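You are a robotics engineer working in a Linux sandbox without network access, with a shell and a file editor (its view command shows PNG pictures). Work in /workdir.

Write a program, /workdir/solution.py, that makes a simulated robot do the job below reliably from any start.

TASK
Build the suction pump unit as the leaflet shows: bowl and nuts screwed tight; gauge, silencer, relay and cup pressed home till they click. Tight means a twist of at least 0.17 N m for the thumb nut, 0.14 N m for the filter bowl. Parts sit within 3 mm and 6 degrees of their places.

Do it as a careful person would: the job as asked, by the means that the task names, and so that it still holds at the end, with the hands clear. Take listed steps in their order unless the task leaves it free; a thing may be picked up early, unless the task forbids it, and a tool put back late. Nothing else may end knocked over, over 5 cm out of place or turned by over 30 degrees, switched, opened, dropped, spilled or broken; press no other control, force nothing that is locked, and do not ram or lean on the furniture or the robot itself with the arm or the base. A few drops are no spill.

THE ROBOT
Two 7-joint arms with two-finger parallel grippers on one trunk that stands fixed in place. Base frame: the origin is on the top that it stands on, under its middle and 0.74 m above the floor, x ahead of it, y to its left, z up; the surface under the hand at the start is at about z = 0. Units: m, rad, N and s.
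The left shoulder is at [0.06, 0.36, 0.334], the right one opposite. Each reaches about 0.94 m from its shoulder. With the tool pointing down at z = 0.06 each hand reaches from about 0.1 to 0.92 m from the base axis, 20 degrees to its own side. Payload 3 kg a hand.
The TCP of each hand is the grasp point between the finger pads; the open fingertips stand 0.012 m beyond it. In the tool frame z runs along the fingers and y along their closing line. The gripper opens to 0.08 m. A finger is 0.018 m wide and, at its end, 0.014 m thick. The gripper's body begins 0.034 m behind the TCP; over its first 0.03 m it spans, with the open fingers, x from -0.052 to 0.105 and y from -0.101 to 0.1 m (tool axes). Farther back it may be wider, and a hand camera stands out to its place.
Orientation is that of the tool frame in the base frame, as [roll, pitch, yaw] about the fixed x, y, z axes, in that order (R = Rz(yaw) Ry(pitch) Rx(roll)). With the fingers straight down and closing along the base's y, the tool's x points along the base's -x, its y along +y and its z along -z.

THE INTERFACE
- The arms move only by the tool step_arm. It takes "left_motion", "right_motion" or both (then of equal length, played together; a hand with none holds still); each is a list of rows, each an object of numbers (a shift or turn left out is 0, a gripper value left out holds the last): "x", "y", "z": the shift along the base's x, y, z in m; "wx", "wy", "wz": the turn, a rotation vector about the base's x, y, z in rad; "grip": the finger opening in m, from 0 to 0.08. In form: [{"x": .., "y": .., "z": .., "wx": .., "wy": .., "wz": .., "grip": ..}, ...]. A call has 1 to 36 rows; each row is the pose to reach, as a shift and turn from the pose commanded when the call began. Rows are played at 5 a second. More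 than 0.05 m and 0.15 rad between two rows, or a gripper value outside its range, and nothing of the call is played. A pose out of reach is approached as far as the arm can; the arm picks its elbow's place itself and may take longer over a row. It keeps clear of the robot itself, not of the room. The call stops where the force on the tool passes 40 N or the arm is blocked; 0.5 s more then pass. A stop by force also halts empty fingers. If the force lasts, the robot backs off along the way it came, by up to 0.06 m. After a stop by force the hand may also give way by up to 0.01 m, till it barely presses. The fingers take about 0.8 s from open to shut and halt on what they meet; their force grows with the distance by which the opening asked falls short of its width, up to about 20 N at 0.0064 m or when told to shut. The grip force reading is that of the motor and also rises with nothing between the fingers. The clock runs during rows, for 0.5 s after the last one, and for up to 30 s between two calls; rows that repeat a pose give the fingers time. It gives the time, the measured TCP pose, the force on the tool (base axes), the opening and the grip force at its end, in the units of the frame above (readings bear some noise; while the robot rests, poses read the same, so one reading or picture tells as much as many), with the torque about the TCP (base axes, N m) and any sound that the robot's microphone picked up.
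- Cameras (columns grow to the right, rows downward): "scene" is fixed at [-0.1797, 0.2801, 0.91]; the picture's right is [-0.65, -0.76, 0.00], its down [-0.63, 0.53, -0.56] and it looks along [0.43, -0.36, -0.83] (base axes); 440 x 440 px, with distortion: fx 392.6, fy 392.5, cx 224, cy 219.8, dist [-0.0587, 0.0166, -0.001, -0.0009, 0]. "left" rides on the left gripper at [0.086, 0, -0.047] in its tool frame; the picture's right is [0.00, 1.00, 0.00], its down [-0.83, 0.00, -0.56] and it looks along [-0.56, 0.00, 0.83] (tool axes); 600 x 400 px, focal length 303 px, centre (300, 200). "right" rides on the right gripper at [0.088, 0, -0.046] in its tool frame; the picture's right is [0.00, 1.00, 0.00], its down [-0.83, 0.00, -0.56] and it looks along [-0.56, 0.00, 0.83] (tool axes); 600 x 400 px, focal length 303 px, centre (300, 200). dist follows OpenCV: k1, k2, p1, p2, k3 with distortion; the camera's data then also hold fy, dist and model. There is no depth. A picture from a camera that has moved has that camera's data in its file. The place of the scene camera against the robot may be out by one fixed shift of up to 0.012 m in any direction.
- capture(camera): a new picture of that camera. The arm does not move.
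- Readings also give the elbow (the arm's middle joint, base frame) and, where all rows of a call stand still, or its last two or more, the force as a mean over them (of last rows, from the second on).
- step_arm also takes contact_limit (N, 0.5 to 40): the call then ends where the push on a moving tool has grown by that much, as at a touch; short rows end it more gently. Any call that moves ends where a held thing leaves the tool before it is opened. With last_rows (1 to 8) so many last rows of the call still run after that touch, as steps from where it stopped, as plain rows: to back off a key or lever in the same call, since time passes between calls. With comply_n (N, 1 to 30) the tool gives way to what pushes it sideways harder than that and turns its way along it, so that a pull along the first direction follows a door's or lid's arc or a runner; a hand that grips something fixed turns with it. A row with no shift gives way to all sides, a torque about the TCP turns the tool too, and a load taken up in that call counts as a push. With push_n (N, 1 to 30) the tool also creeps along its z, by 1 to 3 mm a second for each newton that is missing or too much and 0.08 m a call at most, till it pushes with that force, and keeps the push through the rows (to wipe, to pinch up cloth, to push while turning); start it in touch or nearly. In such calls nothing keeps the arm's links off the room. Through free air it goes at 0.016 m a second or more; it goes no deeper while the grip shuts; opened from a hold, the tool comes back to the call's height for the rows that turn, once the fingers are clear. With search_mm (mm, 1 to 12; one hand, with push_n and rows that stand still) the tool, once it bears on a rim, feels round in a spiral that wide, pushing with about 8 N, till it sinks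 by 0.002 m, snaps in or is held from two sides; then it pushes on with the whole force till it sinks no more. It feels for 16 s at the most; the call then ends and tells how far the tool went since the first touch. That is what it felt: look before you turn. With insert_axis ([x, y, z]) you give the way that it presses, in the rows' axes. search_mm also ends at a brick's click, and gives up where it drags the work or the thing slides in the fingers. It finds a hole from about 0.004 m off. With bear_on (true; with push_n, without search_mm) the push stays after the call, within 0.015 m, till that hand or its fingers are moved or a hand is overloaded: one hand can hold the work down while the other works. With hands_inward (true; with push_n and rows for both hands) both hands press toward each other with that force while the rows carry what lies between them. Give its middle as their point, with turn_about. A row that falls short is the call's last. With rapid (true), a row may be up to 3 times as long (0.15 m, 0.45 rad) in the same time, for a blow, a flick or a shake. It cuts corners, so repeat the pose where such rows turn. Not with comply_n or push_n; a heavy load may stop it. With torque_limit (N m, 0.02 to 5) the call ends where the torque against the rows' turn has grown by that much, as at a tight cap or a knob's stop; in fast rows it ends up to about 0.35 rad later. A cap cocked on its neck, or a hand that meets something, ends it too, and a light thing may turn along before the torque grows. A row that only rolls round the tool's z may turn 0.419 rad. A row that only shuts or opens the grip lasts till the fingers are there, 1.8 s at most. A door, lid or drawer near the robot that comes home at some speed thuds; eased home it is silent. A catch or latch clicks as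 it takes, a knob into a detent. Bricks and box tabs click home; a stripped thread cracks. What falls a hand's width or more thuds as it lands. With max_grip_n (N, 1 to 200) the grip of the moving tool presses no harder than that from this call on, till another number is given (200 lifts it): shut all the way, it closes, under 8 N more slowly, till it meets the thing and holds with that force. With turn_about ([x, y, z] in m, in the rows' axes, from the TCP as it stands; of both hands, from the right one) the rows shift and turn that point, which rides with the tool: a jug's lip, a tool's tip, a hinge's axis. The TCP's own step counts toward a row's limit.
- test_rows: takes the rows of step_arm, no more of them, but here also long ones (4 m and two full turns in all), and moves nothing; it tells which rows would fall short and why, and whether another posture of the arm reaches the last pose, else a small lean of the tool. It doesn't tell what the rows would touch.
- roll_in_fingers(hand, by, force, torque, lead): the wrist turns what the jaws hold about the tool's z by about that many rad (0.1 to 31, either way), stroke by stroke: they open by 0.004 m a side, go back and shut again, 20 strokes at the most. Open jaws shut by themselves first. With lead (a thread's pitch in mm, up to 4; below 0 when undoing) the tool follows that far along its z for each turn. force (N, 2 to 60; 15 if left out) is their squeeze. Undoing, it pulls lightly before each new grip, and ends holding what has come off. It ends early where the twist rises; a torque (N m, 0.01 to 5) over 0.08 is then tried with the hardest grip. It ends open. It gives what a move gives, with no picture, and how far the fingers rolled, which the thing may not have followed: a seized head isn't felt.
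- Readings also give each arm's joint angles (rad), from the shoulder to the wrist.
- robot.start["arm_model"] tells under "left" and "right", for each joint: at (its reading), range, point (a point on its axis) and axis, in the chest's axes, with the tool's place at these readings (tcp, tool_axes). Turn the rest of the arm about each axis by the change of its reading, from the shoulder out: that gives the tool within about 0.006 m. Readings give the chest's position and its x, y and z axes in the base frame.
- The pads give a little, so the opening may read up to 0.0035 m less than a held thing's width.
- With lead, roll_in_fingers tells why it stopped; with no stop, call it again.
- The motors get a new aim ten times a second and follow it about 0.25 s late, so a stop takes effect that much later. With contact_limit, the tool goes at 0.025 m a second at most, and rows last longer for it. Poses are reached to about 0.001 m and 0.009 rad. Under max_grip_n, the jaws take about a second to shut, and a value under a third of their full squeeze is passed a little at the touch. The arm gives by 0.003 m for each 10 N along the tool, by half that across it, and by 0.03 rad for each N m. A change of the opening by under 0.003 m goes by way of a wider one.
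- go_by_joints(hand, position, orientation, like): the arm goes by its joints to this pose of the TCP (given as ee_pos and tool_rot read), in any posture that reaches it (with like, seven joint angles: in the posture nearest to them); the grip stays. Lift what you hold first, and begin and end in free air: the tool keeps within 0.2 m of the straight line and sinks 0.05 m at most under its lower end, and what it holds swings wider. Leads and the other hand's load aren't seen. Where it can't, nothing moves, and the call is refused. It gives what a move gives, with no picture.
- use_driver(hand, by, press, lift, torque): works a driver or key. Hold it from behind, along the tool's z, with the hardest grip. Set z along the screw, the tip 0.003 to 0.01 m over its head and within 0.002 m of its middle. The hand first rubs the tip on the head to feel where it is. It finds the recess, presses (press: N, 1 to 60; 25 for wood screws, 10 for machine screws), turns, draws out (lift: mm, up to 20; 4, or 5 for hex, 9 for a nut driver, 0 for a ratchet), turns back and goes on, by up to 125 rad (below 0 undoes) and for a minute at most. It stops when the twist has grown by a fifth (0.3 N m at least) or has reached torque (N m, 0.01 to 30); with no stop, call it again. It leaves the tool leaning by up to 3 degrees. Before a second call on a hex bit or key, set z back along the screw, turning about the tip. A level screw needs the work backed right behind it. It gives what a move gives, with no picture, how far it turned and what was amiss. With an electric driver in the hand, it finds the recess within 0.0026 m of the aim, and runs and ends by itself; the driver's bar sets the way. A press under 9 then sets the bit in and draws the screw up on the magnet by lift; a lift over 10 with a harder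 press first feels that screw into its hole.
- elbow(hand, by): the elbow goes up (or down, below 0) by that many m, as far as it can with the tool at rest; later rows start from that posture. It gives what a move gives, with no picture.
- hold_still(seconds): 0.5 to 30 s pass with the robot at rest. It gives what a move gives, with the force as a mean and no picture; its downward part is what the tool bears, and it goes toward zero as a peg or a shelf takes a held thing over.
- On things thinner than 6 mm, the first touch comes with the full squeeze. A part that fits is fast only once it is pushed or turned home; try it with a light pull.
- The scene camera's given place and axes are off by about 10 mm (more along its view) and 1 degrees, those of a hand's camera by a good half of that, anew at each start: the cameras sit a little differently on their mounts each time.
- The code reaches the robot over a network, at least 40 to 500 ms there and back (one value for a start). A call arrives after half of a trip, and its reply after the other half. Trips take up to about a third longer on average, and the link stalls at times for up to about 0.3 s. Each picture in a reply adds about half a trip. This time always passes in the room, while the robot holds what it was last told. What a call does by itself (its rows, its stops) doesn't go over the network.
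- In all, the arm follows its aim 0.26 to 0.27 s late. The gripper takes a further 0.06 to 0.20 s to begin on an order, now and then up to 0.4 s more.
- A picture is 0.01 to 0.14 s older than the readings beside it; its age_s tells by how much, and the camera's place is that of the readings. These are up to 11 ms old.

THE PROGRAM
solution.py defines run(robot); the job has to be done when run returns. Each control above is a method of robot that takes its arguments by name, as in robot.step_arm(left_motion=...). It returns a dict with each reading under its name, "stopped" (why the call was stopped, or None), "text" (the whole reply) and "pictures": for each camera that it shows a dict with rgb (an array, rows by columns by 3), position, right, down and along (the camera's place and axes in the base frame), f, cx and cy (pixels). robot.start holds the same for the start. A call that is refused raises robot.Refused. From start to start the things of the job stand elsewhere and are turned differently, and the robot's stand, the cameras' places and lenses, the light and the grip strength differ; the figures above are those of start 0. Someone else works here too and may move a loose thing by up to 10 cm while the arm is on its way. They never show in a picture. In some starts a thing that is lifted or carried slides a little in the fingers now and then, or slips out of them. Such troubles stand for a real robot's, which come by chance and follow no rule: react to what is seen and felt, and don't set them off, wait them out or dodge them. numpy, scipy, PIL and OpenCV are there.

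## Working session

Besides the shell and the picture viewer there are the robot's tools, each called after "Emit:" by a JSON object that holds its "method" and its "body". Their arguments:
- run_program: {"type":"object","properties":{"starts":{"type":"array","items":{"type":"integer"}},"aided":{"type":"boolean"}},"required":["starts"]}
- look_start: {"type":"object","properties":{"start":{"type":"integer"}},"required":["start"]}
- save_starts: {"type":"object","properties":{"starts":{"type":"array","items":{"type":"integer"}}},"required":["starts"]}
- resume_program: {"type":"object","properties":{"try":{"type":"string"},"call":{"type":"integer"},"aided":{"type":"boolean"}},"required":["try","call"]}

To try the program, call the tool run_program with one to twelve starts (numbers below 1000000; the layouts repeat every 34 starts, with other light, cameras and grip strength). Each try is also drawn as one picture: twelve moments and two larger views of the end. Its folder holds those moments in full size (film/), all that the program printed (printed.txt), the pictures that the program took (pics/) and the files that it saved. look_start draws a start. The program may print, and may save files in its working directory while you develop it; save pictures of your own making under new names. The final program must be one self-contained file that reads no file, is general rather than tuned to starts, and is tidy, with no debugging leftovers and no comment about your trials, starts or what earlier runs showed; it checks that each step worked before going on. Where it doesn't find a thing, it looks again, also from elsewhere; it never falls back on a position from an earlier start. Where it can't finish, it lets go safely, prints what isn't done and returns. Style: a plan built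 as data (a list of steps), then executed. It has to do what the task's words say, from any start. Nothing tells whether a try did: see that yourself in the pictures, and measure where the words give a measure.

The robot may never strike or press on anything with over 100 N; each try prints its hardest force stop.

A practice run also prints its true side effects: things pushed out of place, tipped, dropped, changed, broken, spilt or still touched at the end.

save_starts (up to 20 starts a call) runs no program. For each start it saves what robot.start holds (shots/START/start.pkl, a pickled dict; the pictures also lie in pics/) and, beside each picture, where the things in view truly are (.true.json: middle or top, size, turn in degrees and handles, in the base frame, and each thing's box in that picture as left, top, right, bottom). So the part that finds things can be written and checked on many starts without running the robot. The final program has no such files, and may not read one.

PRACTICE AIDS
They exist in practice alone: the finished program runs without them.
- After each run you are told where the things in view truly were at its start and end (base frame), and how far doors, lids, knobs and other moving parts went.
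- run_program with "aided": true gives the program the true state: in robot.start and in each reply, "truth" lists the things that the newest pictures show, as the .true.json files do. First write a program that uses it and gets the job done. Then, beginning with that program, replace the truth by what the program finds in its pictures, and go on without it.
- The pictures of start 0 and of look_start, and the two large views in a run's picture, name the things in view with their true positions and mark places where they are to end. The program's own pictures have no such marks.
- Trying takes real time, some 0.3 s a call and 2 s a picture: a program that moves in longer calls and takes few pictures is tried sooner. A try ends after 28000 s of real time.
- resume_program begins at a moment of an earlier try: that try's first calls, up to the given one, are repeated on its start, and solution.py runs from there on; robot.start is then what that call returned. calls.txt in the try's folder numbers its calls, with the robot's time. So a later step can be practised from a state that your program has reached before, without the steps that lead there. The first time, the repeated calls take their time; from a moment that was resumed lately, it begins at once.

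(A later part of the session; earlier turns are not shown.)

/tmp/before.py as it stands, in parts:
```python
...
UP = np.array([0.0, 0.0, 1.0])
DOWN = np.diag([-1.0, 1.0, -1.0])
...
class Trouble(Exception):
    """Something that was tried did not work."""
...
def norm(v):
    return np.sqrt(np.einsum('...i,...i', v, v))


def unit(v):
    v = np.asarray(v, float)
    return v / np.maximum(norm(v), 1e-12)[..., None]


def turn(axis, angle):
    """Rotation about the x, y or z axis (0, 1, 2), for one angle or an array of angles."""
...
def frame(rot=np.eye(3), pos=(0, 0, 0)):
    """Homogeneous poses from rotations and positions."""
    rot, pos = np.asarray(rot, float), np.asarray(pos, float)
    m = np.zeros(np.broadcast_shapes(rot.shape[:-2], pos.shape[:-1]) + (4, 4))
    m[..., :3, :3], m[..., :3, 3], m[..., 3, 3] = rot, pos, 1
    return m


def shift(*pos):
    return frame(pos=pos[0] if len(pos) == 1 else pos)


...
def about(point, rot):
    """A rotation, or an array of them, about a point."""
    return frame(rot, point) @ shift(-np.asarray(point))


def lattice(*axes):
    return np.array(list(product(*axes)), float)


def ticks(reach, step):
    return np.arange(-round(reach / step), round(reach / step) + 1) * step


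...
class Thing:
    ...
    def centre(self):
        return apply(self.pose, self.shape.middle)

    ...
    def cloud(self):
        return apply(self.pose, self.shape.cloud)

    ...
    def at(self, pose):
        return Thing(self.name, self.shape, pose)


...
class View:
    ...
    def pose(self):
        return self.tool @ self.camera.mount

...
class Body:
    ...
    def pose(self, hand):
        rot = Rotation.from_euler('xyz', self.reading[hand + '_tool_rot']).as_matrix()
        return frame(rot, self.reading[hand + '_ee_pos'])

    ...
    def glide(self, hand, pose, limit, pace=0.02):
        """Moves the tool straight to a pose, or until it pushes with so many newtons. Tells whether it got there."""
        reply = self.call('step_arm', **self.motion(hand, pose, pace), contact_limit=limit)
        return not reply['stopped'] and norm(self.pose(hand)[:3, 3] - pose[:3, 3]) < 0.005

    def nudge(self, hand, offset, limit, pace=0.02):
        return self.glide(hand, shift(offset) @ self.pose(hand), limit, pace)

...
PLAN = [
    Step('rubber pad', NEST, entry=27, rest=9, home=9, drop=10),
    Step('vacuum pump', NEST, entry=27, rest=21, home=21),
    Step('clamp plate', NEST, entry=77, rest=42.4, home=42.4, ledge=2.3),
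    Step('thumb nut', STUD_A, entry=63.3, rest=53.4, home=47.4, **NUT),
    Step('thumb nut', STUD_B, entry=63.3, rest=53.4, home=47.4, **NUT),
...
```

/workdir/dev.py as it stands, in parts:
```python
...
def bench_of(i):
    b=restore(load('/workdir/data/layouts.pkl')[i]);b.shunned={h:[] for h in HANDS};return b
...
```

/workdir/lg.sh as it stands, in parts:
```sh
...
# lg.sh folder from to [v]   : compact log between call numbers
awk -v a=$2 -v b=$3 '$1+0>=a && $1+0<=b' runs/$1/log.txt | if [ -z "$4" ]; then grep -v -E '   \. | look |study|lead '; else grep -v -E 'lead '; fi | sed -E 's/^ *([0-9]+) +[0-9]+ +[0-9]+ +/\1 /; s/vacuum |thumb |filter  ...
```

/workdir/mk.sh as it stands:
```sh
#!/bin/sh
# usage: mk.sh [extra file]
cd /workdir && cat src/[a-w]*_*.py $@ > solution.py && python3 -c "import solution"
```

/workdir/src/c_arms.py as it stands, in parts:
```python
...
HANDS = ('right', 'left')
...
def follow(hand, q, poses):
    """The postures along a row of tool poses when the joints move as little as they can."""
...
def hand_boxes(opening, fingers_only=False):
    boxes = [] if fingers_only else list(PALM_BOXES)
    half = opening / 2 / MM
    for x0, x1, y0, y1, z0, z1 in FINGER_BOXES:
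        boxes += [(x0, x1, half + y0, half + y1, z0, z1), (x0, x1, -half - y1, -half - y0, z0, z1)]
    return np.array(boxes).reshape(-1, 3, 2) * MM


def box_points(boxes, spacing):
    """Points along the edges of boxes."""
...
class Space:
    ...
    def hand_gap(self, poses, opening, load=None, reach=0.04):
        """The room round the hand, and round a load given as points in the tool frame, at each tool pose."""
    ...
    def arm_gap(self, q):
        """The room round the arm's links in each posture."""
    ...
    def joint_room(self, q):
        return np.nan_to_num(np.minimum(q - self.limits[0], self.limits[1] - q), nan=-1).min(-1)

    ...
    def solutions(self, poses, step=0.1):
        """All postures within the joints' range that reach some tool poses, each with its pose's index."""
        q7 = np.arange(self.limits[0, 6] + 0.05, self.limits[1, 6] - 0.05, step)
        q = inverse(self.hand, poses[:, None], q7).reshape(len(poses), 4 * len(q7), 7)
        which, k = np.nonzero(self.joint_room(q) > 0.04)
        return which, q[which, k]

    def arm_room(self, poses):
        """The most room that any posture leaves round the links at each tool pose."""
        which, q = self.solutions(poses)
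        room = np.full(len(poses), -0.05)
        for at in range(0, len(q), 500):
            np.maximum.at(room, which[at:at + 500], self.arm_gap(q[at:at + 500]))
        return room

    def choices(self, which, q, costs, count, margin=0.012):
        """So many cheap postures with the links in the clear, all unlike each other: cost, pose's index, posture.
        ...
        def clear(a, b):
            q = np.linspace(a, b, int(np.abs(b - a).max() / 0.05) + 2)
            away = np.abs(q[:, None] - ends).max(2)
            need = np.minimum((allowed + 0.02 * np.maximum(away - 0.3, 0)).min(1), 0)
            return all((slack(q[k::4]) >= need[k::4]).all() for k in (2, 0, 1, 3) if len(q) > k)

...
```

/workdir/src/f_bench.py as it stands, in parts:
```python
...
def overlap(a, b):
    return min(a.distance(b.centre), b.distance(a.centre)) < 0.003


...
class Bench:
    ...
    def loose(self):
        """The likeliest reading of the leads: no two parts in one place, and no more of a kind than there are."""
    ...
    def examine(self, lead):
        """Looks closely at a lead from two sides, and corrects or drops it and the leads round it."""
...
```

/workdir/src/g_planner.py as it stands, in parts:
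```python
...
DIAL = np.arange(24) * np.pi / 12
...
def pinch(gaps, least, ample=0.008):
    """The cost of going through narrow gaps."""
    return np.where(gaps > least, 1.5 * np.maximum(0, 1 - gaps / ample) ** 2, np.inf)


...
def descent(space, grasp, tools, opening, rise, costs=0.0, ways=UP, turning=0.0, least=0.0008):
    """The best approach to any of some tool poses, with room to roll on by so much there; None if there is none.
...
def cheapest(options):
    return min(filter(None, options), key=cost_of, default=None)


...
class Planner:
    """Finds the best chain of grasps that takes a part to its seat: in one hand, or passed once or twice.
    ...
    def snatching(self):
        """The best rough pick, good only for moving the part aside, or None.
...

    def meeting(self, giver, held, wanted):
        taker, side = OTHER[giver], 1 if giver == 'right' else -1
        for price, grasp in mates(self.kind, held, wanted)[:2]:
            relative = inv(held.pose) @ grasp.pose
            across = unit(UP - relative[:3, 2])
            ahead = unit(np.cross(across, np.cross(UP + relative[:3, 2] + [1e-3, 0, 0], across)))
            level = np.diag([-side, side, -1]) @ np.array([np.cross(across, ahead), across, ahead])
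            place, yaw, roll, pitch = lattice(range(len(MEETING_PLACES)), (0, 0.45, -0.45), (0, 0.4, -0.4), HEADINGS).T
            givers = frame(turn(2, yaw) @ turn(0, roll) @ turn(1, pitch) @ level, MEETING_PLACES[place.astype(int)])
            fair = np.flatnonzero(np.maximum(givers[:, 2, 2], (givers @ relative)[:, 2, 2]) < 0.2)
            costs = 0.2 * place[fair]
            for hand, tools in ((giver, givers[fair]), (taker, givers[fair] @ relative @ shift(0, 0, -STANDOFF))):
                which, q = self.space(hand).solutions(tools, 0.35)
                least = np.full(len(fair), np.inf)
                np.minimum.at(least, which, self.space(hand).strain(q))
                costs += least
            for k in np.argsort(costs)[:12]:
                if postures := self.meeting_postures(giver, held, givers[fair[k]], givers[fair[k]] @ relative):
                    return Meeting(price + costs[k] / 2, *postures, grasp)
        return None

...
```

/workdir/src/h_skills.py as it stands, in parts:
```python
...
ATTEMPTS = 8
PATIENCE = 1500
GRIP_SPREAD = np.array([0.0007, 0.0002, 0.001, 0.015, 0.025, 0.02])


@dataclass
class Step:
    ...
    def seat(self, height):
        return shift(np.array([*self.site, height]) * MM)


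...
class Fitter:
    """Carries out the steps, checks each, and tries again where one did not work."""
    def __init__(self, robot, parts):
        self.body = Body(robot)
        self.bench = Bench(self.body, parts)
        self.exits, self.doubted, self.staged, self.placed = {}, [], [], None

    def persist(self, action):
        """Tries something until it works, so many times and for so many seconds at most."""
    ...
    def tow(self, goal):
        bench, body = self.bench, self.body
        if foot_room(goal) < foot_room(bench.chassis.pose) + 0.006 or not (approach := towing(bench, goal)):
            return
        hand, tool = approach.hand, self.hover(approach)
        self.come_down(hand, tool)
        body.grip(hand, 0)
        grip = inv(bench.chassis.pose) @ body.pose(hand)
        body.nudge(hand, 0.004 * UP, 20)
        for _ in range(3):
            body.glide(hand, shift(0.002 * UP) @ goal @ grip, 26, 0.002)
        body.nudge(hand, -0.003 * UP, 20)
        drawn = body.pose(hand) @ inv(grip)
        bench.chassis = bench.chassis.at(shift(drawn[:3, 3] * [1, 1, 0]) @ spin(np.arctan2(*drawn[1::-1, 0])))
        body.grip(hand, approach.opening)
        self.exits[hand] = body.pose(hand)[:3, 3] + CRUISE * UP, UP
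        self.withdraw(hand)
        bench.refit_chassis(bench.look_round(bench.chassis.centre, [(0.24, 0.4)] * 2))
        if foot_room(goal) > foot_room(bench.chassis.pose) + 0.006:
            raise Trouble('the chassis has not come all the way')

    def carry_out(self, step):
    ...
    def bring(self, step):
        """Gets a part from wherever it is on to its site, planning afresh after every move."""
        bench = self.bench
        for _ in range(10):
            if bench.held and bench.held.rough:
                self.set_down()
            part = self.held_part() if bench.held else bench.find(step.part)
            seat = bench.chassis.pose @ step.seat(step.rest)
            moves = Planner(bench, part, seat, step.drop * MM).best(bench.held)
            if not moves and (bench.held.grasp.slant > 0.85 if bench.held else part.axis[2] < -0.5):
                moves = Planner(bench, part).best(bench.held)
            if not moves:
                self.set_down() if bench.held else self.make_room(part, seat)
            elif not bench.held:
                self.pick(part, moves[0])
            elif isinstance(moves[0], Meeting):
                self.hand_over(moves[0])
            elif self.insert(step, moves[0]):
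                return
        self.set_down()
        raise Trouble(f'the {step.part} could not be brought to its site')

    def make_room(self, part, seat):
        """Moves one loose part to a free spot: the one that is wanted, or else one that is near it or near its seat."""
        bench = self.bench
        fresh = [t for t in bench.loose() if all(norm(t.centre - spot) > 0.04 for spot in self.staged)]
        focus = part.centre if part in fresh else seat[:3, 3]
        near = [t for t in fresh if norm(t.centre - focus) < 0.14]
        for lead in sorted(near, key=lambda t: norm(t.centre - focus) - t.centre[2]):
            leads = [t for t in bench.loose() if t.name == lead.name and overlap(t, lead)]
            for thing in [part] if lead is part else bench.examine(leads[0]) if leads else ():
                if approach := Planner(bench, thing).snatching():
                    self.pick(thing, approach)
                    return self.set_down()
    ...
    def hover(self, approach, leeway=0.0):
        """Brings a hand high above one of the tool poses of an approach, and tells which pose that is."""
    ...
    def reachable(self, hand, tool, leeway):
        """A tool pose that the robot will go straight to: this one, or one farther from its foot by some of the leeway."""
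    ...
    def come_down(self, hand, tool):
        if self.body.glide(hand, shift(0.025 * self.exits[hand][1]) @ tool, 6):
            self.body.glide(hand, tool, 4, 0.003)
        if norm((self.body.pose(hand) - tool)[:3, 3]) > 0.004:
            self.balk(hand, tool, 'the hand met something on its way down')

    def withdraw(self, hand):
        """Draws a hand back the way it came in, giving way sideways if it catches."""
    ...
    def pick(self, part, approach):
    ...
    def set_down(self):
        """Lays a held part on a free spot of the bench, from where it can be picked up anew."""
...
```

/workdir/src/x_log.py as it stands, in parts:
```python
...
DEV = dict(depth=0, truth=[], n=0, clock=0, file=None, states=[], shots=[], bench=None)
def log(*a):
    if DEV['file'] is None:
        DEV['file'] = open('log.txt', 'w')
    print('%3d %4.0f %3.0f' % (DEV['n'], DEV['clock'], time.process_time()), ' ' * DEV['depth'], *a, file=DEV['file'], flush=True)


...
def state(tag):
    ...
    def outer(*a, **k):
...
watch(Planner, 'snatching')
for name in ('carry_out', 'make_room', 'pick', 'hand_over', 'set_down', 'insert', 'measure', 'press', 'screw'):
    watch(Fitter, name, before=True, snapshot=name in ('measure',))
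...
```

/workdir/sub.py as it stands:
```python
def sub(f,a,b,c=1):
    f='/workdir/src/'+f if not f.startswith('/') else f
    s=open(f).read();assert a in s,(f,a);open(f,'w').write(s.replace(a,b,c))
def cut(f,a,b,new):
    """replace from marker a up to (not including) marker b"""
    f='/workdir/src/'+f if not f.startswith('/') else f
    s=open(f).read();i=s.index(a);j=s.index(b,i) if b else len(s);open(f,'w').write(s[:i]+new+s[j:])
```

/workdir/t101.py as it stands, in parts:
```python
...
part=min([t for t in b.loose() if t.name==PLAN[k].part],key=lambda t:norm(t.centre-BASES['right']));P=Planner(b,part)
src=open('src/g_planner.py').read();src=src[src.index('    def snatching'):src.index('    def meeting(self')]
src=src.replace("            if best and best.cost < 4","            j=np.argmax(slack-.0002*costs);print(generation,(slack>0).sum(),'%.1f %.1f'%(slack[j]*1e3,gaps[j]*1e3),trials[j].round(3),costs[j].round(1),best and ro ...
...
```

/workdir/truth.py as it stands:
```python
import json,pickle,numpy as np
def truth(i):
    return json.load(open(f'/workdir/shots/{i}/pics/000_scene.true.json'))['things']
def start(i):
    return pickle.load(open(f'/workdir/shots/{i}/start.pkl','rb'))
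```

```bash
cd /workdir; grep -h -E " pick .*:None" keep/0{27,29,30,35}*/log.txt | sed -E 's/.*pick <([a-z ]+) (\[[^]]*\]) (t[0-9]+).*> (.*)/\1 \2 \3 \4/' | sort -t c -k9 | awk '{c=$NF; sub("c","",c); if (c+0>4.5) print}' ; python3 - <<'E'
from sub import *
sub('g_planner.py','''    def meeting(self, giver, held, wanted):''','''    def coaxing(self, stroke):
        """The best approach for laying one fingertip on top of the part and drawing it along a stroke, or None."""
        bearing, lean, twist = lattice(ticks(3.1, 0.15), np.arange(0.2, 1.15, 0.1), ticks(3.1, 0.2)).T
        rots, options = turn(2, bearing) @ turn(1, lean) @ turn(2, twist) @ DOWN, []
        touch = np.r_[self.part.centre[:2], self.part.cloud()[:, 2].max()] - 0.2 * stroke
        for space, opening in product(map(self.space, HANDS), (0.04, 0.078)):
            corners = box_points(hand_boxes(opening, fingers_only=True), 1) @ np.swapaxes(rots, 1, 2)
            tools = frame(rots, touch - corners[np.arange(len(rots)), corners[..., 2].argmin(1)])
            costs = lean ** 2 + pinch(space.hand_gap(shift(stroke) @ tools, opening, reach=0.008), 0.001)
            options.append(descent(space, None, tools, opening, 0.08, costs))
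        return cheapest(options)

    def meeting(self, giver, held, wanted):''')
sub('h_skills.py','''        bench = self.bench
        fresh = [t for t in bench.loose() if all(norm(t.centre - spot) > 0.04 for spot in self.staged)]
        focus = part.centre if part in fresh else seat[:3, 3]
        near = [t for t in fresh if norm(t.centre - focus) < 0.14]
        for lead in sorted(near, key=lambda t: norm(t.centre - focus) - t.centre[2]):
            leads = [t for t in bench.loose() if t.name == lead.name and overlap(t, lead)]
            for thing in [part] if lead is part else bench.examine(leads[0]) if leads else ():
                if approach := Planner(bench, thing).snatching():
                    self.pick(thing, approach)
                    return self.set_down()
        self.staged.clear()
        raise Trouble(f'the hands have no room at the {part.name}')
''','''        bench = self.bench
        if self.pinched and overlap(self.pinched, part) and self.coax(part):
            return
        fresh = [t for t in bench.loose() if all(norm(t.centre - spot) > 0.04 for spot in self.staged)]
        focus = part.centre if part in fresh else seat[:3, 3]
        near = [t for t in fresh if norm(t.centre - focus) < 0.14]
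        for lead in sorted(near, key=lambda t: norm(t.centre - focus) - t.centre[2]):
            leads = [t for t in bench.loose() if t.name == lead.name and overlap(t, lead)]
            for thing in [part] if lead is part else bench.examine(leads[0]) if leads else ():
                if approach := Planner(bench, thing).snatching():
                    self.pinched = thing
                    self.pick(thing, approach)
                    return self.set_down()
        self.staged.clear()
        if part not in fresh or not self.coax(part):
            raise Trouble(f'the hands have no room at the {part.name}')

    def coax(self, part):
        """With a fingertip, draws a part that the fingers cannot get round toward mid-table. False if there is no way to."""
        body, stroke = self.body, COAXING_STROKE * unit([MID_TABLE - part.centre[0], 0, 0])
        self.pinched = None
        if not (approach := Planner(self.bench, part).coaxing(stroke)):
            return False
        hand, tool = approach.hand, self.hover(approach, 0.004)
        self.come_down(hand, shift(0.005 * UP) @ tool)
        body.nudge(hand, -0.011 * UP, 3, 0.001)
        body.glide(hand, self.reachable(hand, shift(stroke) @ body.pose(hand), 0.004), 20, 0.002)
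        self.withdraw(hand)
        self.bench.leads[part.at(shift(stroke / 2) @ part.pose)] = self.bench.leads.pop(part, 1.0)
        return True
''')
sub('h_skills.py','''self.exits, self.doubted, self.staged, self.placed = {}, [], [], None''','''self.exits, self.doubted, self.staged, self.pinched, self.placed = {}, [], [], None, None''')
sub('h_skills.py','''PATIENCE = 1500
''','''PATIENCE = 1500
MID_TABLE = 0.3
COAXING_STROKE = 0.045
''')
sub('x_log.py',"'make_room', 'pick'","'make_room', 'coax', 'pick'")
E
cat > t127.py <<'E'
from dev import *
from multiprocessing import Pool
def job(a):
    x,y,yaw=a
    b=bench_of(6);part=[t for t in b.loose() if t.name=='valve coil'][0]
    new=part.at(shift(x-part.centre[0],y-part.centre[1],0)@about(part.centre,turn(2,np.radians(yaw-44)))@part.pose);b.leads[new]=b.leads.pop(part)
    t=time.time();r=Planner(b,new).coaxing(np.array([.045,0,0]))
    return a,r and (round(float(r.cost),1),r.hand,round(float(r.opening),3),len(r.tools),r.tools[0][:3,2],r.tools[0][:3,1]),round(time.time()-t)
for r in Pool(2).map(job,[(.099,-.482,44),(.091,-.484,60),(.115,-.5,44),(.14,-.53,44)],1): print(r)
E
python3 t127.py
```

```text
bronze silencer [159 -411 22] t0 r:None t58 c4.9
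bronze silencer [162 -449 8] t89 r:None t48 c10.7
bronze silencer [167 -449 8] t88 r:None t47 c6.9
bronze silencer [167 -449 8] t89 r:None t46 c19.3
bronze silencer [167 -450 8] t88 r:None t46 c15.3
bronze silencer [167 -450 8] t89 r:None t47 c12.5
bronze silencer [168 -449 8] t89 l:None t45 c10.9
bronze silencer [168 -449 8] t89 l:None t48 c6.9
bronze silencer [168 -449 8] t89 r:None t47 c10.8
bronze silencer [168 -449 8] t90 r:None t47 c7.0
bronze silencer [415 -546 8] t89 r:None t20 c4.8
bronze silencer [426 -540 10] t89 r:None t17 c4.6
relay [189 -297 16] t0 l:None t32 c9.2
relay [189 -297 16] t0 l:None t42 c6.4
relay [189 -297 16] t0 l:None t49 c10.2
relay [189 -297 16] t0 r:None t56 c13.3
relay [189 -297 16] t0 r:None t56 c8.9
relay [190 -297 16] t0 l:None t18 c7.0
rubber pad [78 -15 6] t0 r:None t33 c5.7
rubber pad [78 -16 6] t0 l:None t32 c6.1
suction cup [154 -488 14] t0 r:None t45 c4.8
suction cup [174 -524 14] t0 r:None t21 c4.9
suction cup [189 -478 14] t0 r:None t12 c8.0
vacuum gauge [545 -14 29] t18 l:None t57 c7.1
vacuum gauge [549 -60 32] t41 l:None t58 c5.6
valve coil [139 -434 15] t0 r:None t60 c35.8
valve coil [139 -435 15] t0 r:None t58 c13.4
valve coil [139 -435 15] t0 r:None t59 c7.2
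valve coil [139 -435 15] t0 r:None t61 c18.8
valve coil [140 -434 15] t0 r:None t60 c26.3
valve coil [140 -435 15] t0 r:None t57 c22.3
valve coil [140 -435 15] t0 r:None t59 c5.0
valve coil [140 -435 15] t0 r:None t59 c9.8
valve coil [140 -435 15] t0 r:None t60 c31.3
valve coil [140 -435 15] t0 r:None t61 c11.4
valve coil [96 -482 11] t90 r:None t57 c30.2
valve coil [97 -482 12] t90 r:None t56 c11.9
valve coil [97 -482 12] t90 r:None t56 c15.8
valve coil [97 -482 12] t90 r:None t56 c20.1
valve coil [97 -482 12] t90 r:None t57 c24.7
((0.099, -0.482, 44), None, 2)
((0.091, -0.484, 60), None, 2)
((0.115, -0.5, 44), None, 2)
((0.14, -0.53, 44), (3.5, 'right', 0.078, 4, array([-0.841,  0.   , -0.54 ]), array([ 0.491, -0.416, -0.765])), 3)
```

```bash
cd /workdir; python3 - <<'E'
from sub import *
cut('g_planner.py','    def coaxing(self, stroke):','    def meeting(self, giver','''    def coaxing(self, stroke):
        """The best approach for laying one fingertip of an open hand on the part and drawing it along a stroke, or None."""
        touch = np.r_[self.part.centre[:2], self.part.cloud()[:, 2].max()] - 0.2 * stroke
        random, corners, options = np.random.default_rng(0), box_points(hand_boxes(0.078, fingers_only=True), 1), []
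        for space in map(self.space, HANDS):
            brood = lattice(DIAL, np.arange(0.2, 1.3, 0.15), DIAL)
            for _ in range(6):
                rots = turn(2, brood[:, 0]) @ turn(1, brood[:, 1]) @ turn(2, brood[:, 2]) @ DOWN
                tools = frame(rots, touch) @ shift(-corners[(rots[:, 2] @ corners.T).argmin(1)])
                slack = np.min([space.hand_gap(poses, 0.078, reach=0.008) for poses in (tools, shift(stroke) @ tools)], 0)
                live = np.argsort(-slack)[:600]
                live = live[np.argsort(-np.minimum(slack[live], (space.arm_room(tools[live]) - 0.012) / 2))[:40]]
                costs, brood = brood[live, 1] ** 2 + pinch(slack[live], 0.001), brood[live].repeat(25, 0)
                brood += random.normal(0, 0.12, brood.shape) * random.random((len(brood), 1))
            options.append(descent(space, None, tools[live], 0.078, 0.08, costs, UP + unit(stroke) / 2))
        return cheapest(options)

''')
sub('h_skills.py','''                    self.pinched = thing
''','')
sub('h_skills.py','''        self.come_down(hand, tool)
        if approach.grasp:
''','''        self.pinched = None if approach.grasp else part
        self.come_down(hand, tool)
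        if approach.grasp:
''')
E
grep -n "def coaxing" -A20 src/g_planner.py | tail -6; python3 t127.py
```

```text
315-        return cheapest(options)
316-
317-    def meeting(self, giver, held, wanted):
318-        taker, side = OTHER[giver], 1 if giver == 'right' else -1
319-        for price, grasp in mates(self.kind, held, wanted)[:2]:
320-            relative = inv(held.pose) @ grasp.pose
((0.099, -0.482, 44), None, 5)
((0.091, -0.484, 60), None, 5)
((0.115, -0.5, 44), (4.2, 'right', 0.078, 4, array([-0.877,  0.11 , -0.467]), array([ 0.422, -0.287, -0.86 ])), 7)
((0.14, -0.53, 44), (2.8, 'right', 0.078, 4, array([-0.841, -0.094, -0.533]), array([ 0.537, -0.267, -0.8  ])), 7)
```

```bash
cd /workdir; cat > t128.py <<'E'
from dev import *
import dev
b=bench_of(6);part=[t for t in b.loose() if t.name=='valve coil'][0]
d0=dev.descent
def d(space,g,tools,o,rise,costs,ways):
    print(space.hand,costs[:6],space.arm_room(tools[:6]),tools[0][:3,2],tools[0][:3,1])
    print(' end',space.hand_gap(shift(.045,0,0)@tools[:6],o,reach=.008))
    for w in (.0,.5,1,1.5):
        W=UP+[w,0,0];print(w,[space.hand_gap(shift(h*W)@tools[:1],o,reach=.008)[0].round(4) for h in (0,.012,.03,.06,.08)],space.arm_room(shift(np.outer([.33,.67,1],rise*W))@tools[0]),bool(d0(space,g,tools,o,rise,costs,W)))
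dev.descent=d
Planner(b,part).coaxing(np.array([.045,0,0]))
E
python3 t128.py | sed 's/np.float64//g'
```

```text
right [inf inf inf inf inf inf] [0.023 0.021 0.022 0.022 0.023 0.019] [-0.848 -0.234 -0.476] [-0.217 -0.665  0.714]
 end [0.001 0.001 0.    0.001 0.    0.   ]
0.0 [(0.0006), (-0.0011), (-0.0018), (-0.0017), (-0.0019)] [-0.05 -0.05 -0.05] False
0.5 [(0.0006), (0.0013), (0.0013), (0.0013), (0.0013)] [-0.05  -0.05   0.013] False
1 [(0.0006), (0.0013), (0.0013), (0.0013), (0.0013)] [0.039 0.046 0.046] False
1.5 [(0.0006), (0.0013), (0.0013), (0.0013), (0.0013)] [0.043 0.046 0.046] False
left [0.593 1.071 1.063 1.055 1.064 1.044] [-0.05 -0.05 -0.05 -0.05 -0.05 -0.05] [ 0.019  0.696 -0.718] [0.999 0.007 0.033]
 end [0.008 0.008 0.008 0.008 0.008 0.008]
0.0 [(0.008), (0.008), (0.008), (0.008), (0.0075)] [-0.05 -0.05 -0.05] False
0.5 [(0.008), (0.008), (0.008), (0.008), (0.008)] [-0.05 -0.05 -0.05] False
1 [(0.008), (0.008), (0.008), (0.008), (0.008)] [-0.05 -0.05 -0.05] False
1.5 [(0.008), (0.008), (0.008), (0.008), (0.008)] [-0.05 -0.05 -0.05] False
```

```bash
cd /workdir; python3 - <<'E'
from sub import *
cut('g_planner.py','    def coaxing(self, stroke):','    def meeting(self, giver','''    def coaxing(self, stroke, opening=0.078):
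        """The best approach for laying one fingertip of an open hand on the part and drawing it along a stroke, or None."""
        cloud, random, options = self.part.cloud(), np.random.default_rng(0), []
        top = np.r_[self.part.centre[:2], cloud[:, 2].max()] - 0.05 * stroke
        corners, aside = box_points(hand_boxes(opening, fingers_only=True), 1), [0, 0.2 * np.ptp(cloud[:, 1]), 0]
        for space in map(self.space, HANDS):
            brood = lattice(DIAL, np.arange(0.2, 1.3, 0.15), DIAL, (-1, 1))
            for _ in range(7):
                bearing, lean, twist, offset = brood.T
                rots = turn(2, bearing) @ turn(1, lean) @ turn(2, twist) @ DOWN
                lowest = corners[(rots[:, 2] @ corners.T).argmin(1)]
                tools = frame(rots, top + np.outer(offset.clip(-1, 1), aside)) @ shift(-lowest)
                gaps = np.min([space.hand_gap(poses, opening, reach=0.008) for poses in (tools, shift(stroke) @ tools)], 0)
                live = np.argsort(-gaps)[:600]
                live = live[np.argsort(-np.minimum(gaps[live], (space.arm_room(tools[live]) - 0.012) / 2))[:40]]
                brood = brood[live].repeat(25, 0) + random.normal(0, 0.12, (1000, 4)) * random.random((1000, 1))
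            costs = lean[live] ** 2 + pinch(gaps[live], 0.001)
            options.append(descent(space, None, tools[live], opening, 0.08, costs, UP + unit(stroke)))
        return cheapest(options)

''')
E
python3 t127.py
cat > src/x_exp12.py <<'E'


def run(robot):
    F = Fitter(robot, [s.part for s in PLAN]); b = F.bench; body = F.body
    F.persist(b.survey)
    DEV['limit'] = 650
    try:
        F.carry_out(PLAN[5])
    except (Trouble, SystemExit) as e:
        log('FAILED', e)
    state('end')
E
./mk.sh src/x_log.py src/x_exp12.py
```

```text
((0.099, -0.482, 44), None, 6)
((0.091, -0.484, 60), None, 6)
((0.115, -0.5, 44), (3.2, 'right', 0.078, 4, array([-0.866,  0.054, -0.497]), array([ 0.465, -0.282, -0.839])), 11)
((0.14, -0.53, 44), (2.8, 'right', 0.078, 4, array([-0.842, -0.116, -0.527]), array([ 0.535, -0.303, -0.789])), 9)
```

```bash
cd /workdir; cat >> t128.py <<'E'
E
python3 - <<'E' | sed 's/np.float64//g'
from dev import *
import dev
b=bench_of(6);part=[t for t in b.loose() if t.name=='valve coil'][0]
d0=dev.descent
def d(space,g,tools,o,rise,costs,ways):
    if space.hand=='left': return
    print(space.hand,costs[:6],space.arm_room(tools[:6]),tools[0][:3,2],tools[0][:3,1])
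    which,q=space.solutions(tools)
    ch=space.choices(which,q,costs[which],16);print(space.limits)
    for c,k,p in ch[:3]:
        print(c,p)
        for W,r in (([1,0,1],.08),([1,0,1],.05),([2,0,1],.04),([3,0,1],.03)):
            line=follow('right',p,shift(np.outer([.33,.67,1],r*np.array(W)))@tools[k]);print('  ',W,r,line[-1],space.joint_room(line),space.arm_gap(line))
    for W,r in (([1,0,1],.08),([1,0,1],.05),([1.5,0,1],.05),([2,0,1],.04),([3,0,1],.03)): print(W,r,bool(d0(space,g,tools,o,r,costs,np.array(W))))
dev.descent=d
Planner(b,part).coaxing(np.array([.045,0,0]))
E
```

```text
right [1.643 1.645 1.663 1.668 1.682 1.7  ] [0.027 0.027 0.027 0.026 0.026 0.025] [-0.843 -0.144 -0.519] [-0.294 -0.684  0.667]
[[-2.862 -0.97  -2.862 -3.037 -2.862  0.017 -3.648]
 [ 2.862  1.728  2.862 -0.105  2.862  3.718  2.077]]
5.753392399812318 [ 1.538  1.356 -0.945 -2.996  1.104  1.79  -3.598]
   [1, 0, 1] 0.08 [ 1.558  1.453 -1.359 -2.87   0.724  1.586 -3.627] [0.049 0.037 0.021] [0.04 0.04 0.04]
   [1, 0, 1] 0.05 [ 1.575  1.418 -1.224 -2.935  0.85   1.656 -3.611] [0.05  0.045 0.037] [0.037 0.04  0.04 ]
   [2, 0, 1] 0.04 [ 1.51   1.437 -1.223 -2.842  0.839  1.64  -3.59 ] [0.055 0.057 0.058] [0.038 0.04  0.04 ]
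   [3, 0, 1] 0.03 [ 1.48   1.442 -1.202 -2.804  0.854  1.643 -3.577] [0.058 0.065 0.071] [0.035 0.034 0.04 ]
[1, 0, 1] 0.08 False
[1, 0, 1] 0.05 False
[1.5, 0, 1] 0.05 True
[2, 0, 1] 0.04 True
[3, 0, 1] 0.03 True
```

```bash
cd /workdir; python3 - <<'E'
from sub import *
sub('g_planner.py','opening, 0.08, costs, UP + unit(stroke)))','opening, 0.045, costs, UP + 2 * unit(stroke)))')
E
python3 t127.py; ./mk.sh src/x_log.py src/x_exp12.py
```

```text
((0.099, -0.482, 44), (6.5, 'right', 0.078, 1, array([-0.843, -0.144, -0.519]), array([-0.294, -0.684,  0.667])), 7)
((0.091, -0.484, 60), (7.7, 'right', 0.078, 1, array([-0.858, -0.145, -0.492]), array([-0.274, -0.682,  0.679])), 7)
((0.115, -0.5, 44), (3.1, 'right', 0.078, 4, array([-0.866,  0.054, -0.497]), array([ 0.465, -0.282, -0.839])), 11)
((0.14, -0.53, 44), (2.7, 'right', 0.078, 4, array([-0.842, -0.116, -0.527]), array([ 0.535, -0.303, -0.789])), 9)
```

Emit:
{"method": "run_program", "body": {"starts": [516,550], "aided": true}}

```text
start 516: the program ran to its end; ended at 650 s after 223 calls; force stops 0; side effects: none; picture: runs/040_start516/film.png
truly, at the start (base frame, m): pump chassis middle [0.31, -0.17, 0.041], turned -90.0 degrees; rubber pad middle [0.157, -0.071, 0.006], turned 14.0 degrees; vacuum pump middle [0.447, -0.151, 0.03], turned 140.0 degrees; clamp plate middle [0.447, 0.075, 0.023], turned -90.0 degrees; filter element middle [0.421, -0.322, 0.015], turned -24.0 degrees; thumb nut middle [0.266, 0.096, 0.015], turned -122.0 degrees; filter bowl middle [0.294, -0.408, 0.032], turned 99.0 degrees; vacuum gauge middle [0.358, -0.341, 0.018], turned -178.0 degrees; bronze silencer middle [0.174, -0.268, 0.022], turned -112.0 degrees; relay middle [0.191, -0.175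, 0.016], turned -152.0 degrees; suction cup middle [0.111, -0.216, 0.014], turned 19.0 degrees; leaflet middle [0.631, -0.134, 0.154], turned -88.0 degrees; large parts board middle [0.362, 0.075, 0.01], turned -90.0 degrees; small parts board middle [0.242, -0.402, 0.014], turned -98.0 degrees
truly, at the end (base frame, m): pump chassis middle [0.31, -0.17, 0.041], turned -90.0 degrees; rubber pad middle [0.157, -0.071, 0.006], turned 14.0 degrees; vacuum pump middle [0.447, -0.151, 0.03], turned 140.0 degrees; clamp plate middle [0.447, 0.075, 0.023], turned -90.0 degrees; filter element middle [0.421, -0.322, 0.015], turned -24.0 degrees; valve coil middle [0.12, -0.481, 0.013], turned -33.0 degrees; thumb nut middle [0.266, 0.096, 0.015], turned -122.0 degrees; filter bowl middle [0.256, -0.459, 0.032], turned 151.0 degrees; vacuum gauge middle [0.358, -0.341, 0.018], turned -178.0 degrees; bronze silencer middle [0.174, -0.268, 0.022], turned -112.0 degrees; relay middle [0.191, -0.175, 0.016], turned -152.0 degrees; suction cup middle [0.111, -0.216, 0.014], turned 19.0 degrees; small parts board middle [0.242, -0.402, 0.014], turned -98.0 degrees

start 550: the program ran to its end; ended at 356 s after 107 calls; force stops 0; side effects: none; picture: runs/040_start550/film.png
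truly, at the start (base frame, m): pump chassis middle [0.31, -0.17, 0.041], turned -90.0 degrees; rubber pad middle [0.157, -0.071, 0.006], turned 14.0 degrees; vacuum pump middle [0.447, -0.151, 0.03], turned 140.0 degrees; clamp plate middle [0.447, 0.075, 0.023], turned -90.0 degrees; filter element middle [0.421, -0.322, 0.015], turned -24.0 degrees; thumb nut middle [0.334, 0.241, 0.007], turned -141.0 degrees; thumb nut middle [0.21, 0.228, 0.007], turned 14.0 degrees; thumb nut middle [0.266, 0.096, 0.015], turned -122.0 degrees; filter bowl middle [0.294, -0.408, 0.032], turned 99.0 degrees; vacuum gauge middle [0.359, -0.34, 0.018], turned -178.0 degrees; bronze silencer middle [0.174, -0.268, 0.022], turned -112.0 degrees; relay middle [0.191, -0.175, 0.016], turned -152.0 degrees; suction cup middle [0.111, -0.216, 0.014], turned 19.0 degrees; leaflet middle [0.631, -0.134, 0.154], turned -88.0 degrees; large parts board middle [0.362, 0.075, 0.01], turned -90.0 degrees; red plug middle [0.41, 0.274, 0.008], turned -90.0 degrees
truly, at the end (base frame, m): pump chassis middle [0.31, -0.17, 0.041], turned -90.0 degrees; rubber pad middle [0.157, -0.071, 0.006], turned 14.0 degrees; vacuum pump middle [0.447, -0.151, 0.03], turned 140.0 degrees; clamp plate middle [0.447, 0.075, 0.023], turned -90.0 degrees; filter element middle [0.421, -0.322, 0.015], turned -24.0 degrees; valve coil middle [0.092, -0.484, 0.013], turned -33.0 degrees; thumb nut middle [0.21, 0.228, 0.007], turned 14.0 degrees; thumb nut middle [0.266, 0.096, 0.015], turned -122.0 degrees; filter bowl middle [0.295, -0.407, 0.032], turned 98.0 degrees; vacuum gauge middle [0.359, -0.34, 0.018], turned -177.0 degrees; bronze silencer middle [0.174, -0.268, 0.022], turned -112.0 degrees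; relay middle [0.191, -0.175, 0.016], turned -152.0 degrees; suction cup middle [0.111, -0.216, 0.014], turned 19.0 degrees; small parts board middle [0.243, -0.401, 0.014], turned -98.0 degrees
```

```bash
cd /workdir; for d in 040_start516 040_start550; do echo $d; sed -n '/carry_out/,$p' runs/$d/log.txt | grep -E " \. |coax|pick |!!|FAILED|close_on|^ *[0-9]+ +[0-9]+ +[0-9]+   = |Trouble" | sed -E 's/ +/ /g; s/stopped in row//; s/\(right hand\): the force on the tool//' | cut -c1-165 | head -64; done
```

```text
040_start516
 62 120 18 = <valve coil [100 -481 14] t90 y-47 err[0.8 0.8 1.0]>
 62 120 39 pick <valve coil [100 -481 14] t90 y-47 err[0.8 0.8 1.0]> r:None t57 c12.8
 66 151 40 . r grip 48.0 > [422.3 -360.2 591.0] F [0. 0. 0.] o47.8 g0 
 68 156 40 . r rows3 [-35.2 -35.2 -0.8] lim8 > [170.4 -465.0 131.5] F [ 1. 0. -1.] o47.8 g0 
 73 161 40 . r rows5 [-42.1 -10.7 -81.6] lim6 > [130.2 -475.0 52.1] F [ 0. 1. -0.] o47.8 g0 
 74 164 40 . r rows10 [-13.2 -3.3 -24.4] lim4 > [117.5 -477.6 30.0] F [1. 0. 1.] o47.8 g0 ["right hand out of reach, approached as far as the arm can: row 10 (row 10
 75 166 40 . r grip 0.0 > [117.5 -477.6 30.0] F [1. 0. 0.] o0.1 g17 
 76 167 40 . r grip 47.8 > [117.5 -477.6 30.0] F [-0. -0. 0.] o47.8 g0 
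 76 167 40 !! close_on right <valve coil [100 -482 14] t90 y-47 err[0.5 -0.0 1.0]> [117.0 -478.3 27.7] None the fingers missed the valve coil
 76 167 40 .. pick the fingers missed the valve coil
 77 173 40 . r rows6 [52.3 11.9 103.1] lim10 > [168.5 -467.7 131.7] F [ 1. -0. 0.] o47.8 g0 
 78 176 40 . r rows3 [35.2 35.3 -0.0] lim8 > [203.0 -432.0 132.3] F [-0. -0. 0.] o47.8 g0 
 85 188 40 = <valve coil [93 -483 14] t90 y-32 err[2.0 0.2 0.9]>
 85 188 44 coax <valve coil [93 -483 14] t90 y-32 err[2.0 0.2 0.9]>
 89 206 50 . r grip 78.0 > [422.2 -360.2 590.8] F [0. 1. 0.] o77.7 g0 
 93 218 50 . r rows3 [0.1 -34.8 -35.6] lim8 > [175.6 -503.3 120.3] F [0. 0. 0.] o77.7 g0 
 95 222 50 . r rows4 [-69.1 0.4 -29.3] lim6 > [105.9 -501.8 90.6] F [ 1. -0. -0.] o77.7 g0 
 96 224 50 . r rows9 [-21.8 -1.1 -10.8] lim4 > [84.6 -504.1 79.0] F [-0. 0. -0.] o77.7 g0 
 97 226 50 . r rows11 [0.0 0.0 -11.0] lim3 > [84.6 -504.1 78.9] F [ 1. -1. -1.] o77.7 g0 ["right hand out of reach, approached as far as the arm can: row 4 (row 4: t
 99 231 50 . r rows23 [45.0 0.0 0.0] lim20 > [127.6 -504.0 78.7] F [-1. 0. 0.] o77.7 g0 
100 234 50 . r rows4 [53.7 0.0 26.8] lim10 > [182.9 -502.9 105.9] F [-0. 0. 0.] o77.7 g0 
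101 237 50 . r rows3 [0.3 35.5 35.0] lim8 > [182.9 -466.5 141.3] F [ 1. -0. -0.] o77.7 g0 
111 257 51 = <valve coil [93 -483 14] t90 y-32 err[1.5 0.3 1.0]>
111 257 72 coax <valve coil [93 -483 14] t90 y-32 err[1.5 0.3 1.0]>
114 291 77 . r grip 78.0 > [422.5 -360.3 591.3] F [-0. -0. 1.] o77.7 g0 
118 302 77 . r rows3 [-0.2 -34.6 -35.6] lim8 > [173.0 -502.9 120.7] F [ 1. -0. 0.] o77.7 g0 
120 306 77 . r rows4 [-67.0 0.1 -29.7] lim6 > [105.9 -502.2 89.9] F [ 1. 0. -0.] o77.7 g0 
121 309 77 . r rows9 [-22.3 -0.6 -10.1] lim4 > [86.3 -502.0 80.3] F [-1. 0. 1.] o77.7 g0 
122 310 77 . r rows11 [0.0 0.0 -11.0] lim3 > [86.4 -502.0 80.4] F [-0. -0. -1.] o77.7 g0 ["right hand out of reach, approached as far as the arm can: row 3 (row 3: t
124 316 77 . r rows23 [45.0 0.0 0.0] lim20 > [132.9 -502.4 81.0] F [-0. 0. 0.] o77.7 g0 
125 319 77 . r rows3 [48.1 0.0 24.1] lim10 > [182.1 -502.3 104.7] F [-0. 0. 1.] o77.7 g0 
126 322 78 . r rows3 [-0.0 35.3 35.8] lim8 > [180.2 -467.7 141.4] F [-0. 0. -0.] o77.7 g0 
139 348 79 = <valve coil [93 -482 14] t90 y-32 err[1.8 0.6 1.0]>
139 348 100 coax <valve coil [93 -482 14] t90 y-32 err[1.8 0.6 1.0]>
139 348 106 !! make_room the hands have no room at the valve coil
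143 379 107 = <valve coil [93 -483 14] t90 y148 err[1.7 0.1 0.9]>
143 379 127 coax <valve coil [93 -483 14] t90 y148 err[1.7 0.1 0.9]>
143 379 133 !! make_room the hands have no room at the valve coil
147 409 133 = <valve coil [93 -483 14] t90 y147 err[1.6 0.4 0.9]>
147 409 154 coax <valve coil [93 -483 14] t90 y147 err[1.6 0.4 0.9]>
152 447 161 . r grip 78.0 > [460.2 -360.5 476.5] F [ 0. 0. -1.] o77.7 g0 
156 458 161 . r rows3 [0.2 -35.0 -35.2] lim8 > [174.8 -502.2 118.7] F [ 0. 0. -0.] o77.7 g0 
158 462 161 . r rows4 [-68.8 -0.4 -27.9] lim6 > [105.6 -502.6 92.3] F [ 1. -0. 1.] o77.7 g0 
159 465 161 . r rows9 [-22.0 -0.0 -12.7] lim4 > [84.2 -503.2 79.5] F [-1. -0. 0.] o77.7 g0 
160 467 161 . r rows11 [0.0 0.0 -11.0] lim3 > [84.1 -503.2 78.4] F [ 0. 1. -0.] o77.7 g0 ["right hand out of reach, approached as far as the arm can: row 4 (row 4: t
162 472 161 . r rows23 [45.0 0.0 0.0] lim20 > [128.6 -503.5 78.8] F [-1. -0. -1.] o77.7 g0 
163 475 161 . r rows3 [52.4 0.0 26.2] lim10 > [180.2 -503.7 105.3] F [ 0. 0. -0.] o77.7 g0 
164 478 161 . r rows3 [-0.0 35.3 35.4] lim8 > [179.6 -466.8 141.3] F [1. 0. 0.] o77.7 g0 
175 500 162 = <valve coil [93 -482 14] t90 y-33 err[2.2 0.6 1.0]>
175 500 182 coax <valve coil [93 -482 14] t90 y-33 err[2.2 0.6 1.0]>
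178 535 188 . r grip 78.0 > [422.3 -360.1 590.8] F [-0. 0. -0.] o77.7 g0 
184 548 188 . r rows3 [0.3 -34.8 -35.6] lim8 > [173.1 -500.6 120.3] F [ 1. -0. -1.] o77.7 g0 
186 552 188 . r rows4 [-68.3 -1.0 -29.0] lim6 > [104.5 -501.6 91.7] F [ 1. -0. -0.] o77.7 g0 
187 555 188 . r rows9 [-22.1 0.0 -11.6] lim4 > [82.5 -502.4 79.4] F [ 0. -0. -0.] o77.7 g0 
188 557 188 . r rows11 [0.0 0.0 -11.0] lim3 > [82.6 -501.9 72.8] F [-0. -1. 1.] o77.6 g0 STOP  9  changed by as much as was asked; the commanded pose now l 
190 563 188 . r rows23 [45.0 0.0 0.0] lim20 > [127.5 -501.2 73.5] F [-1. -0. 0.] o77.7 g0 
191 566 188 . r rows4 [54.6 0.0 27.3] lim10 > [181.7 -502.7 100.7] F [-0. 0. -0.] o77.7 g0 
192 569 189 . r rows3 [0.0 35.3 35.1] lim8 > [181.3 -465.8 134.9] F [-0. 1. 0.] o77.7 g0 
202 590 189 = <valve coil [121 -480 14] t90 y-34 err[1.0 0.8 0.9]>
202 590 207 pick <valve coil [121 -480 14] t90 y-34 err[1.0 0.8 0.9]> r:None t50 c9.4
205 615 207 . r grip 72.0 > [422.3 -360.0 590.6] F [ 0. -0. -0.] o71.5 g0 
213 628 208 . r rows5 [-41.1 -0.3 -82.9] lim6 > [143.6 -472.1 50.0] F [-1. 0. -0.] o71.5 g0 
214 629 208 . r rows9 [-9.6 0.5 -23.1] lim4 > [141.6 -471.6 42.4] F [-0. 0. -0.] o71.5 g0 ["right hand out of reach, approached as far as the arm can: row 4 (row 4: 
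214 629 208 !! pick the hand met something on its way down
040_start550
 58 107 17 = <valve coil [100 -482 14] t90 y-47 err[1.5 0.2 1.0]>
 58 107 37 pick <valve coil [100 -482 14] t90 y-47 err[1.5 0.2 1.0]> r:None t57 c12.6
 62 136 37 . r grip 48.0 > [422.1 -359.8 590.5] F [0. 0. 1.] o47.8 g0 
 64 140 37 . r rows3 [-34.4 -35.8 -0.3] lim8 > [171.9 -466.9 131.2] F [-1. 0. -0.] o47.8 g0 
 70 146 37 . r rows5 [-41.9 -9.5 -82.6] lim6 > [129.8 -476.4 48.9] F [ 0. -0. 0.] o47.8 g0 
 71 149 37 . r rows9 [-11.0 -2.2 -22.6] lim4 > [120.1 -477.9 27.5] F [ 0. -1. 0.] o47.8 g0 STOP  9  changed by as much as was asked; the commanded pose now l 
 72 150 37 . r grip 0.0 > [120.0 -477.8 27.4] F [-0. 0. 0.] o0.2 g21 
 73 151 37 . r grip 47.8 > [119.8 -477.8 27.5] F [-1. 0. 2.] o48.3 g0 
 73 151 37 !! close_on right <valve coil [100 -482 14] t90 y-47 err[0.9 0.3 1.0]> [118.8 -478.6 26.3] None the fingers missed the valve coil
 73 151 37 .. pick the fingers missed the valve coil
 74 157 37 . r rows6 [51.7 10.3 103.5] lim10 > [172.2 -468.1 131.5] F [-0. 0. -1.] o48.4 g0 
 75 160 37 . r rows3 [35.5 35.2 0.3] lim8 > [206.7 -432.9 131.8] F [-1. 0. 0.] o48.4 g0 
 82 170 38 = <valve coil [85 -485 10] t90 y-47 err[-6.8 -0.6 -3.1]>
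 82 170 41 coax <valve coil [85 -485 10] t90 y-47 err[-6.8 -0.6 -3.1]>
 82 170 64 coax <valve coil [85 -485 10] t90 y-47 err[-6.8 -0.6 -3.1]>
 82 170 69 !! make_room the hands have no room at the valve coil
 87 205 70 = <valve coil [93 -483 14] t90 y147 err[1.1 0.5 0.9]>
 87 205 91 coax <valve coil [93 -483 14] t90 y147 err[1.1 0.5 0.9]>
 87 205 97 !! make_room the hands have no room at the valve coil
 91 236 97 = <valve coil [93 -483 14] t90 y-33 err[1.0 0.6 0.9]>
 91 236 119 coax <valve coil [93 -483 14] t90 y-33 err[1.0 0.6 0.9]>
 91 236 124 !! make_room the hands have no room at the valve coil
 95 266 125 = <valve coil [93 -484 14] t90 y-32 err[1.4 0.5 1.0]>
 95 266 147 coax <valve coil [93 -484 14] t90 y-32 err[1.4 0.5 1.0]>
 95 266 153 !! make_room the hands have no room at the valve coil
 99 296 153 = <valve coil [93 -484 14] t90 y-32 err[1.3 0.5 0.9]>
 99 296 174 coax <valve coil [93 -484 14] t90 y-32 err[1.3 0.5 0.9]>
 99 296 180 !! make_room the hands have no room at the valve coil
103 326 180 = <valve coil [93 -484 14] t90 y-33 err[1.3 0.5 0.9]>
103 326 201 coax <valve coil [93 -484 14] t90 y-33 err[1.3 0.5 0.9]>
103 326 207 !! make_room the hands have no room at the valve coil
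107 355 208 = <valve coil [93 -483 14] t90 y-33 err[1.4 0.5 0.9]>
107 355 229 coax <valve coil [93 -483 14] t90 y-33 err[1.4 0.5 0.9]>
107 355 234 !! make_room the hands have no room at the valve coil
107 355 234 FAILED the hands have no room at the valve coil
```

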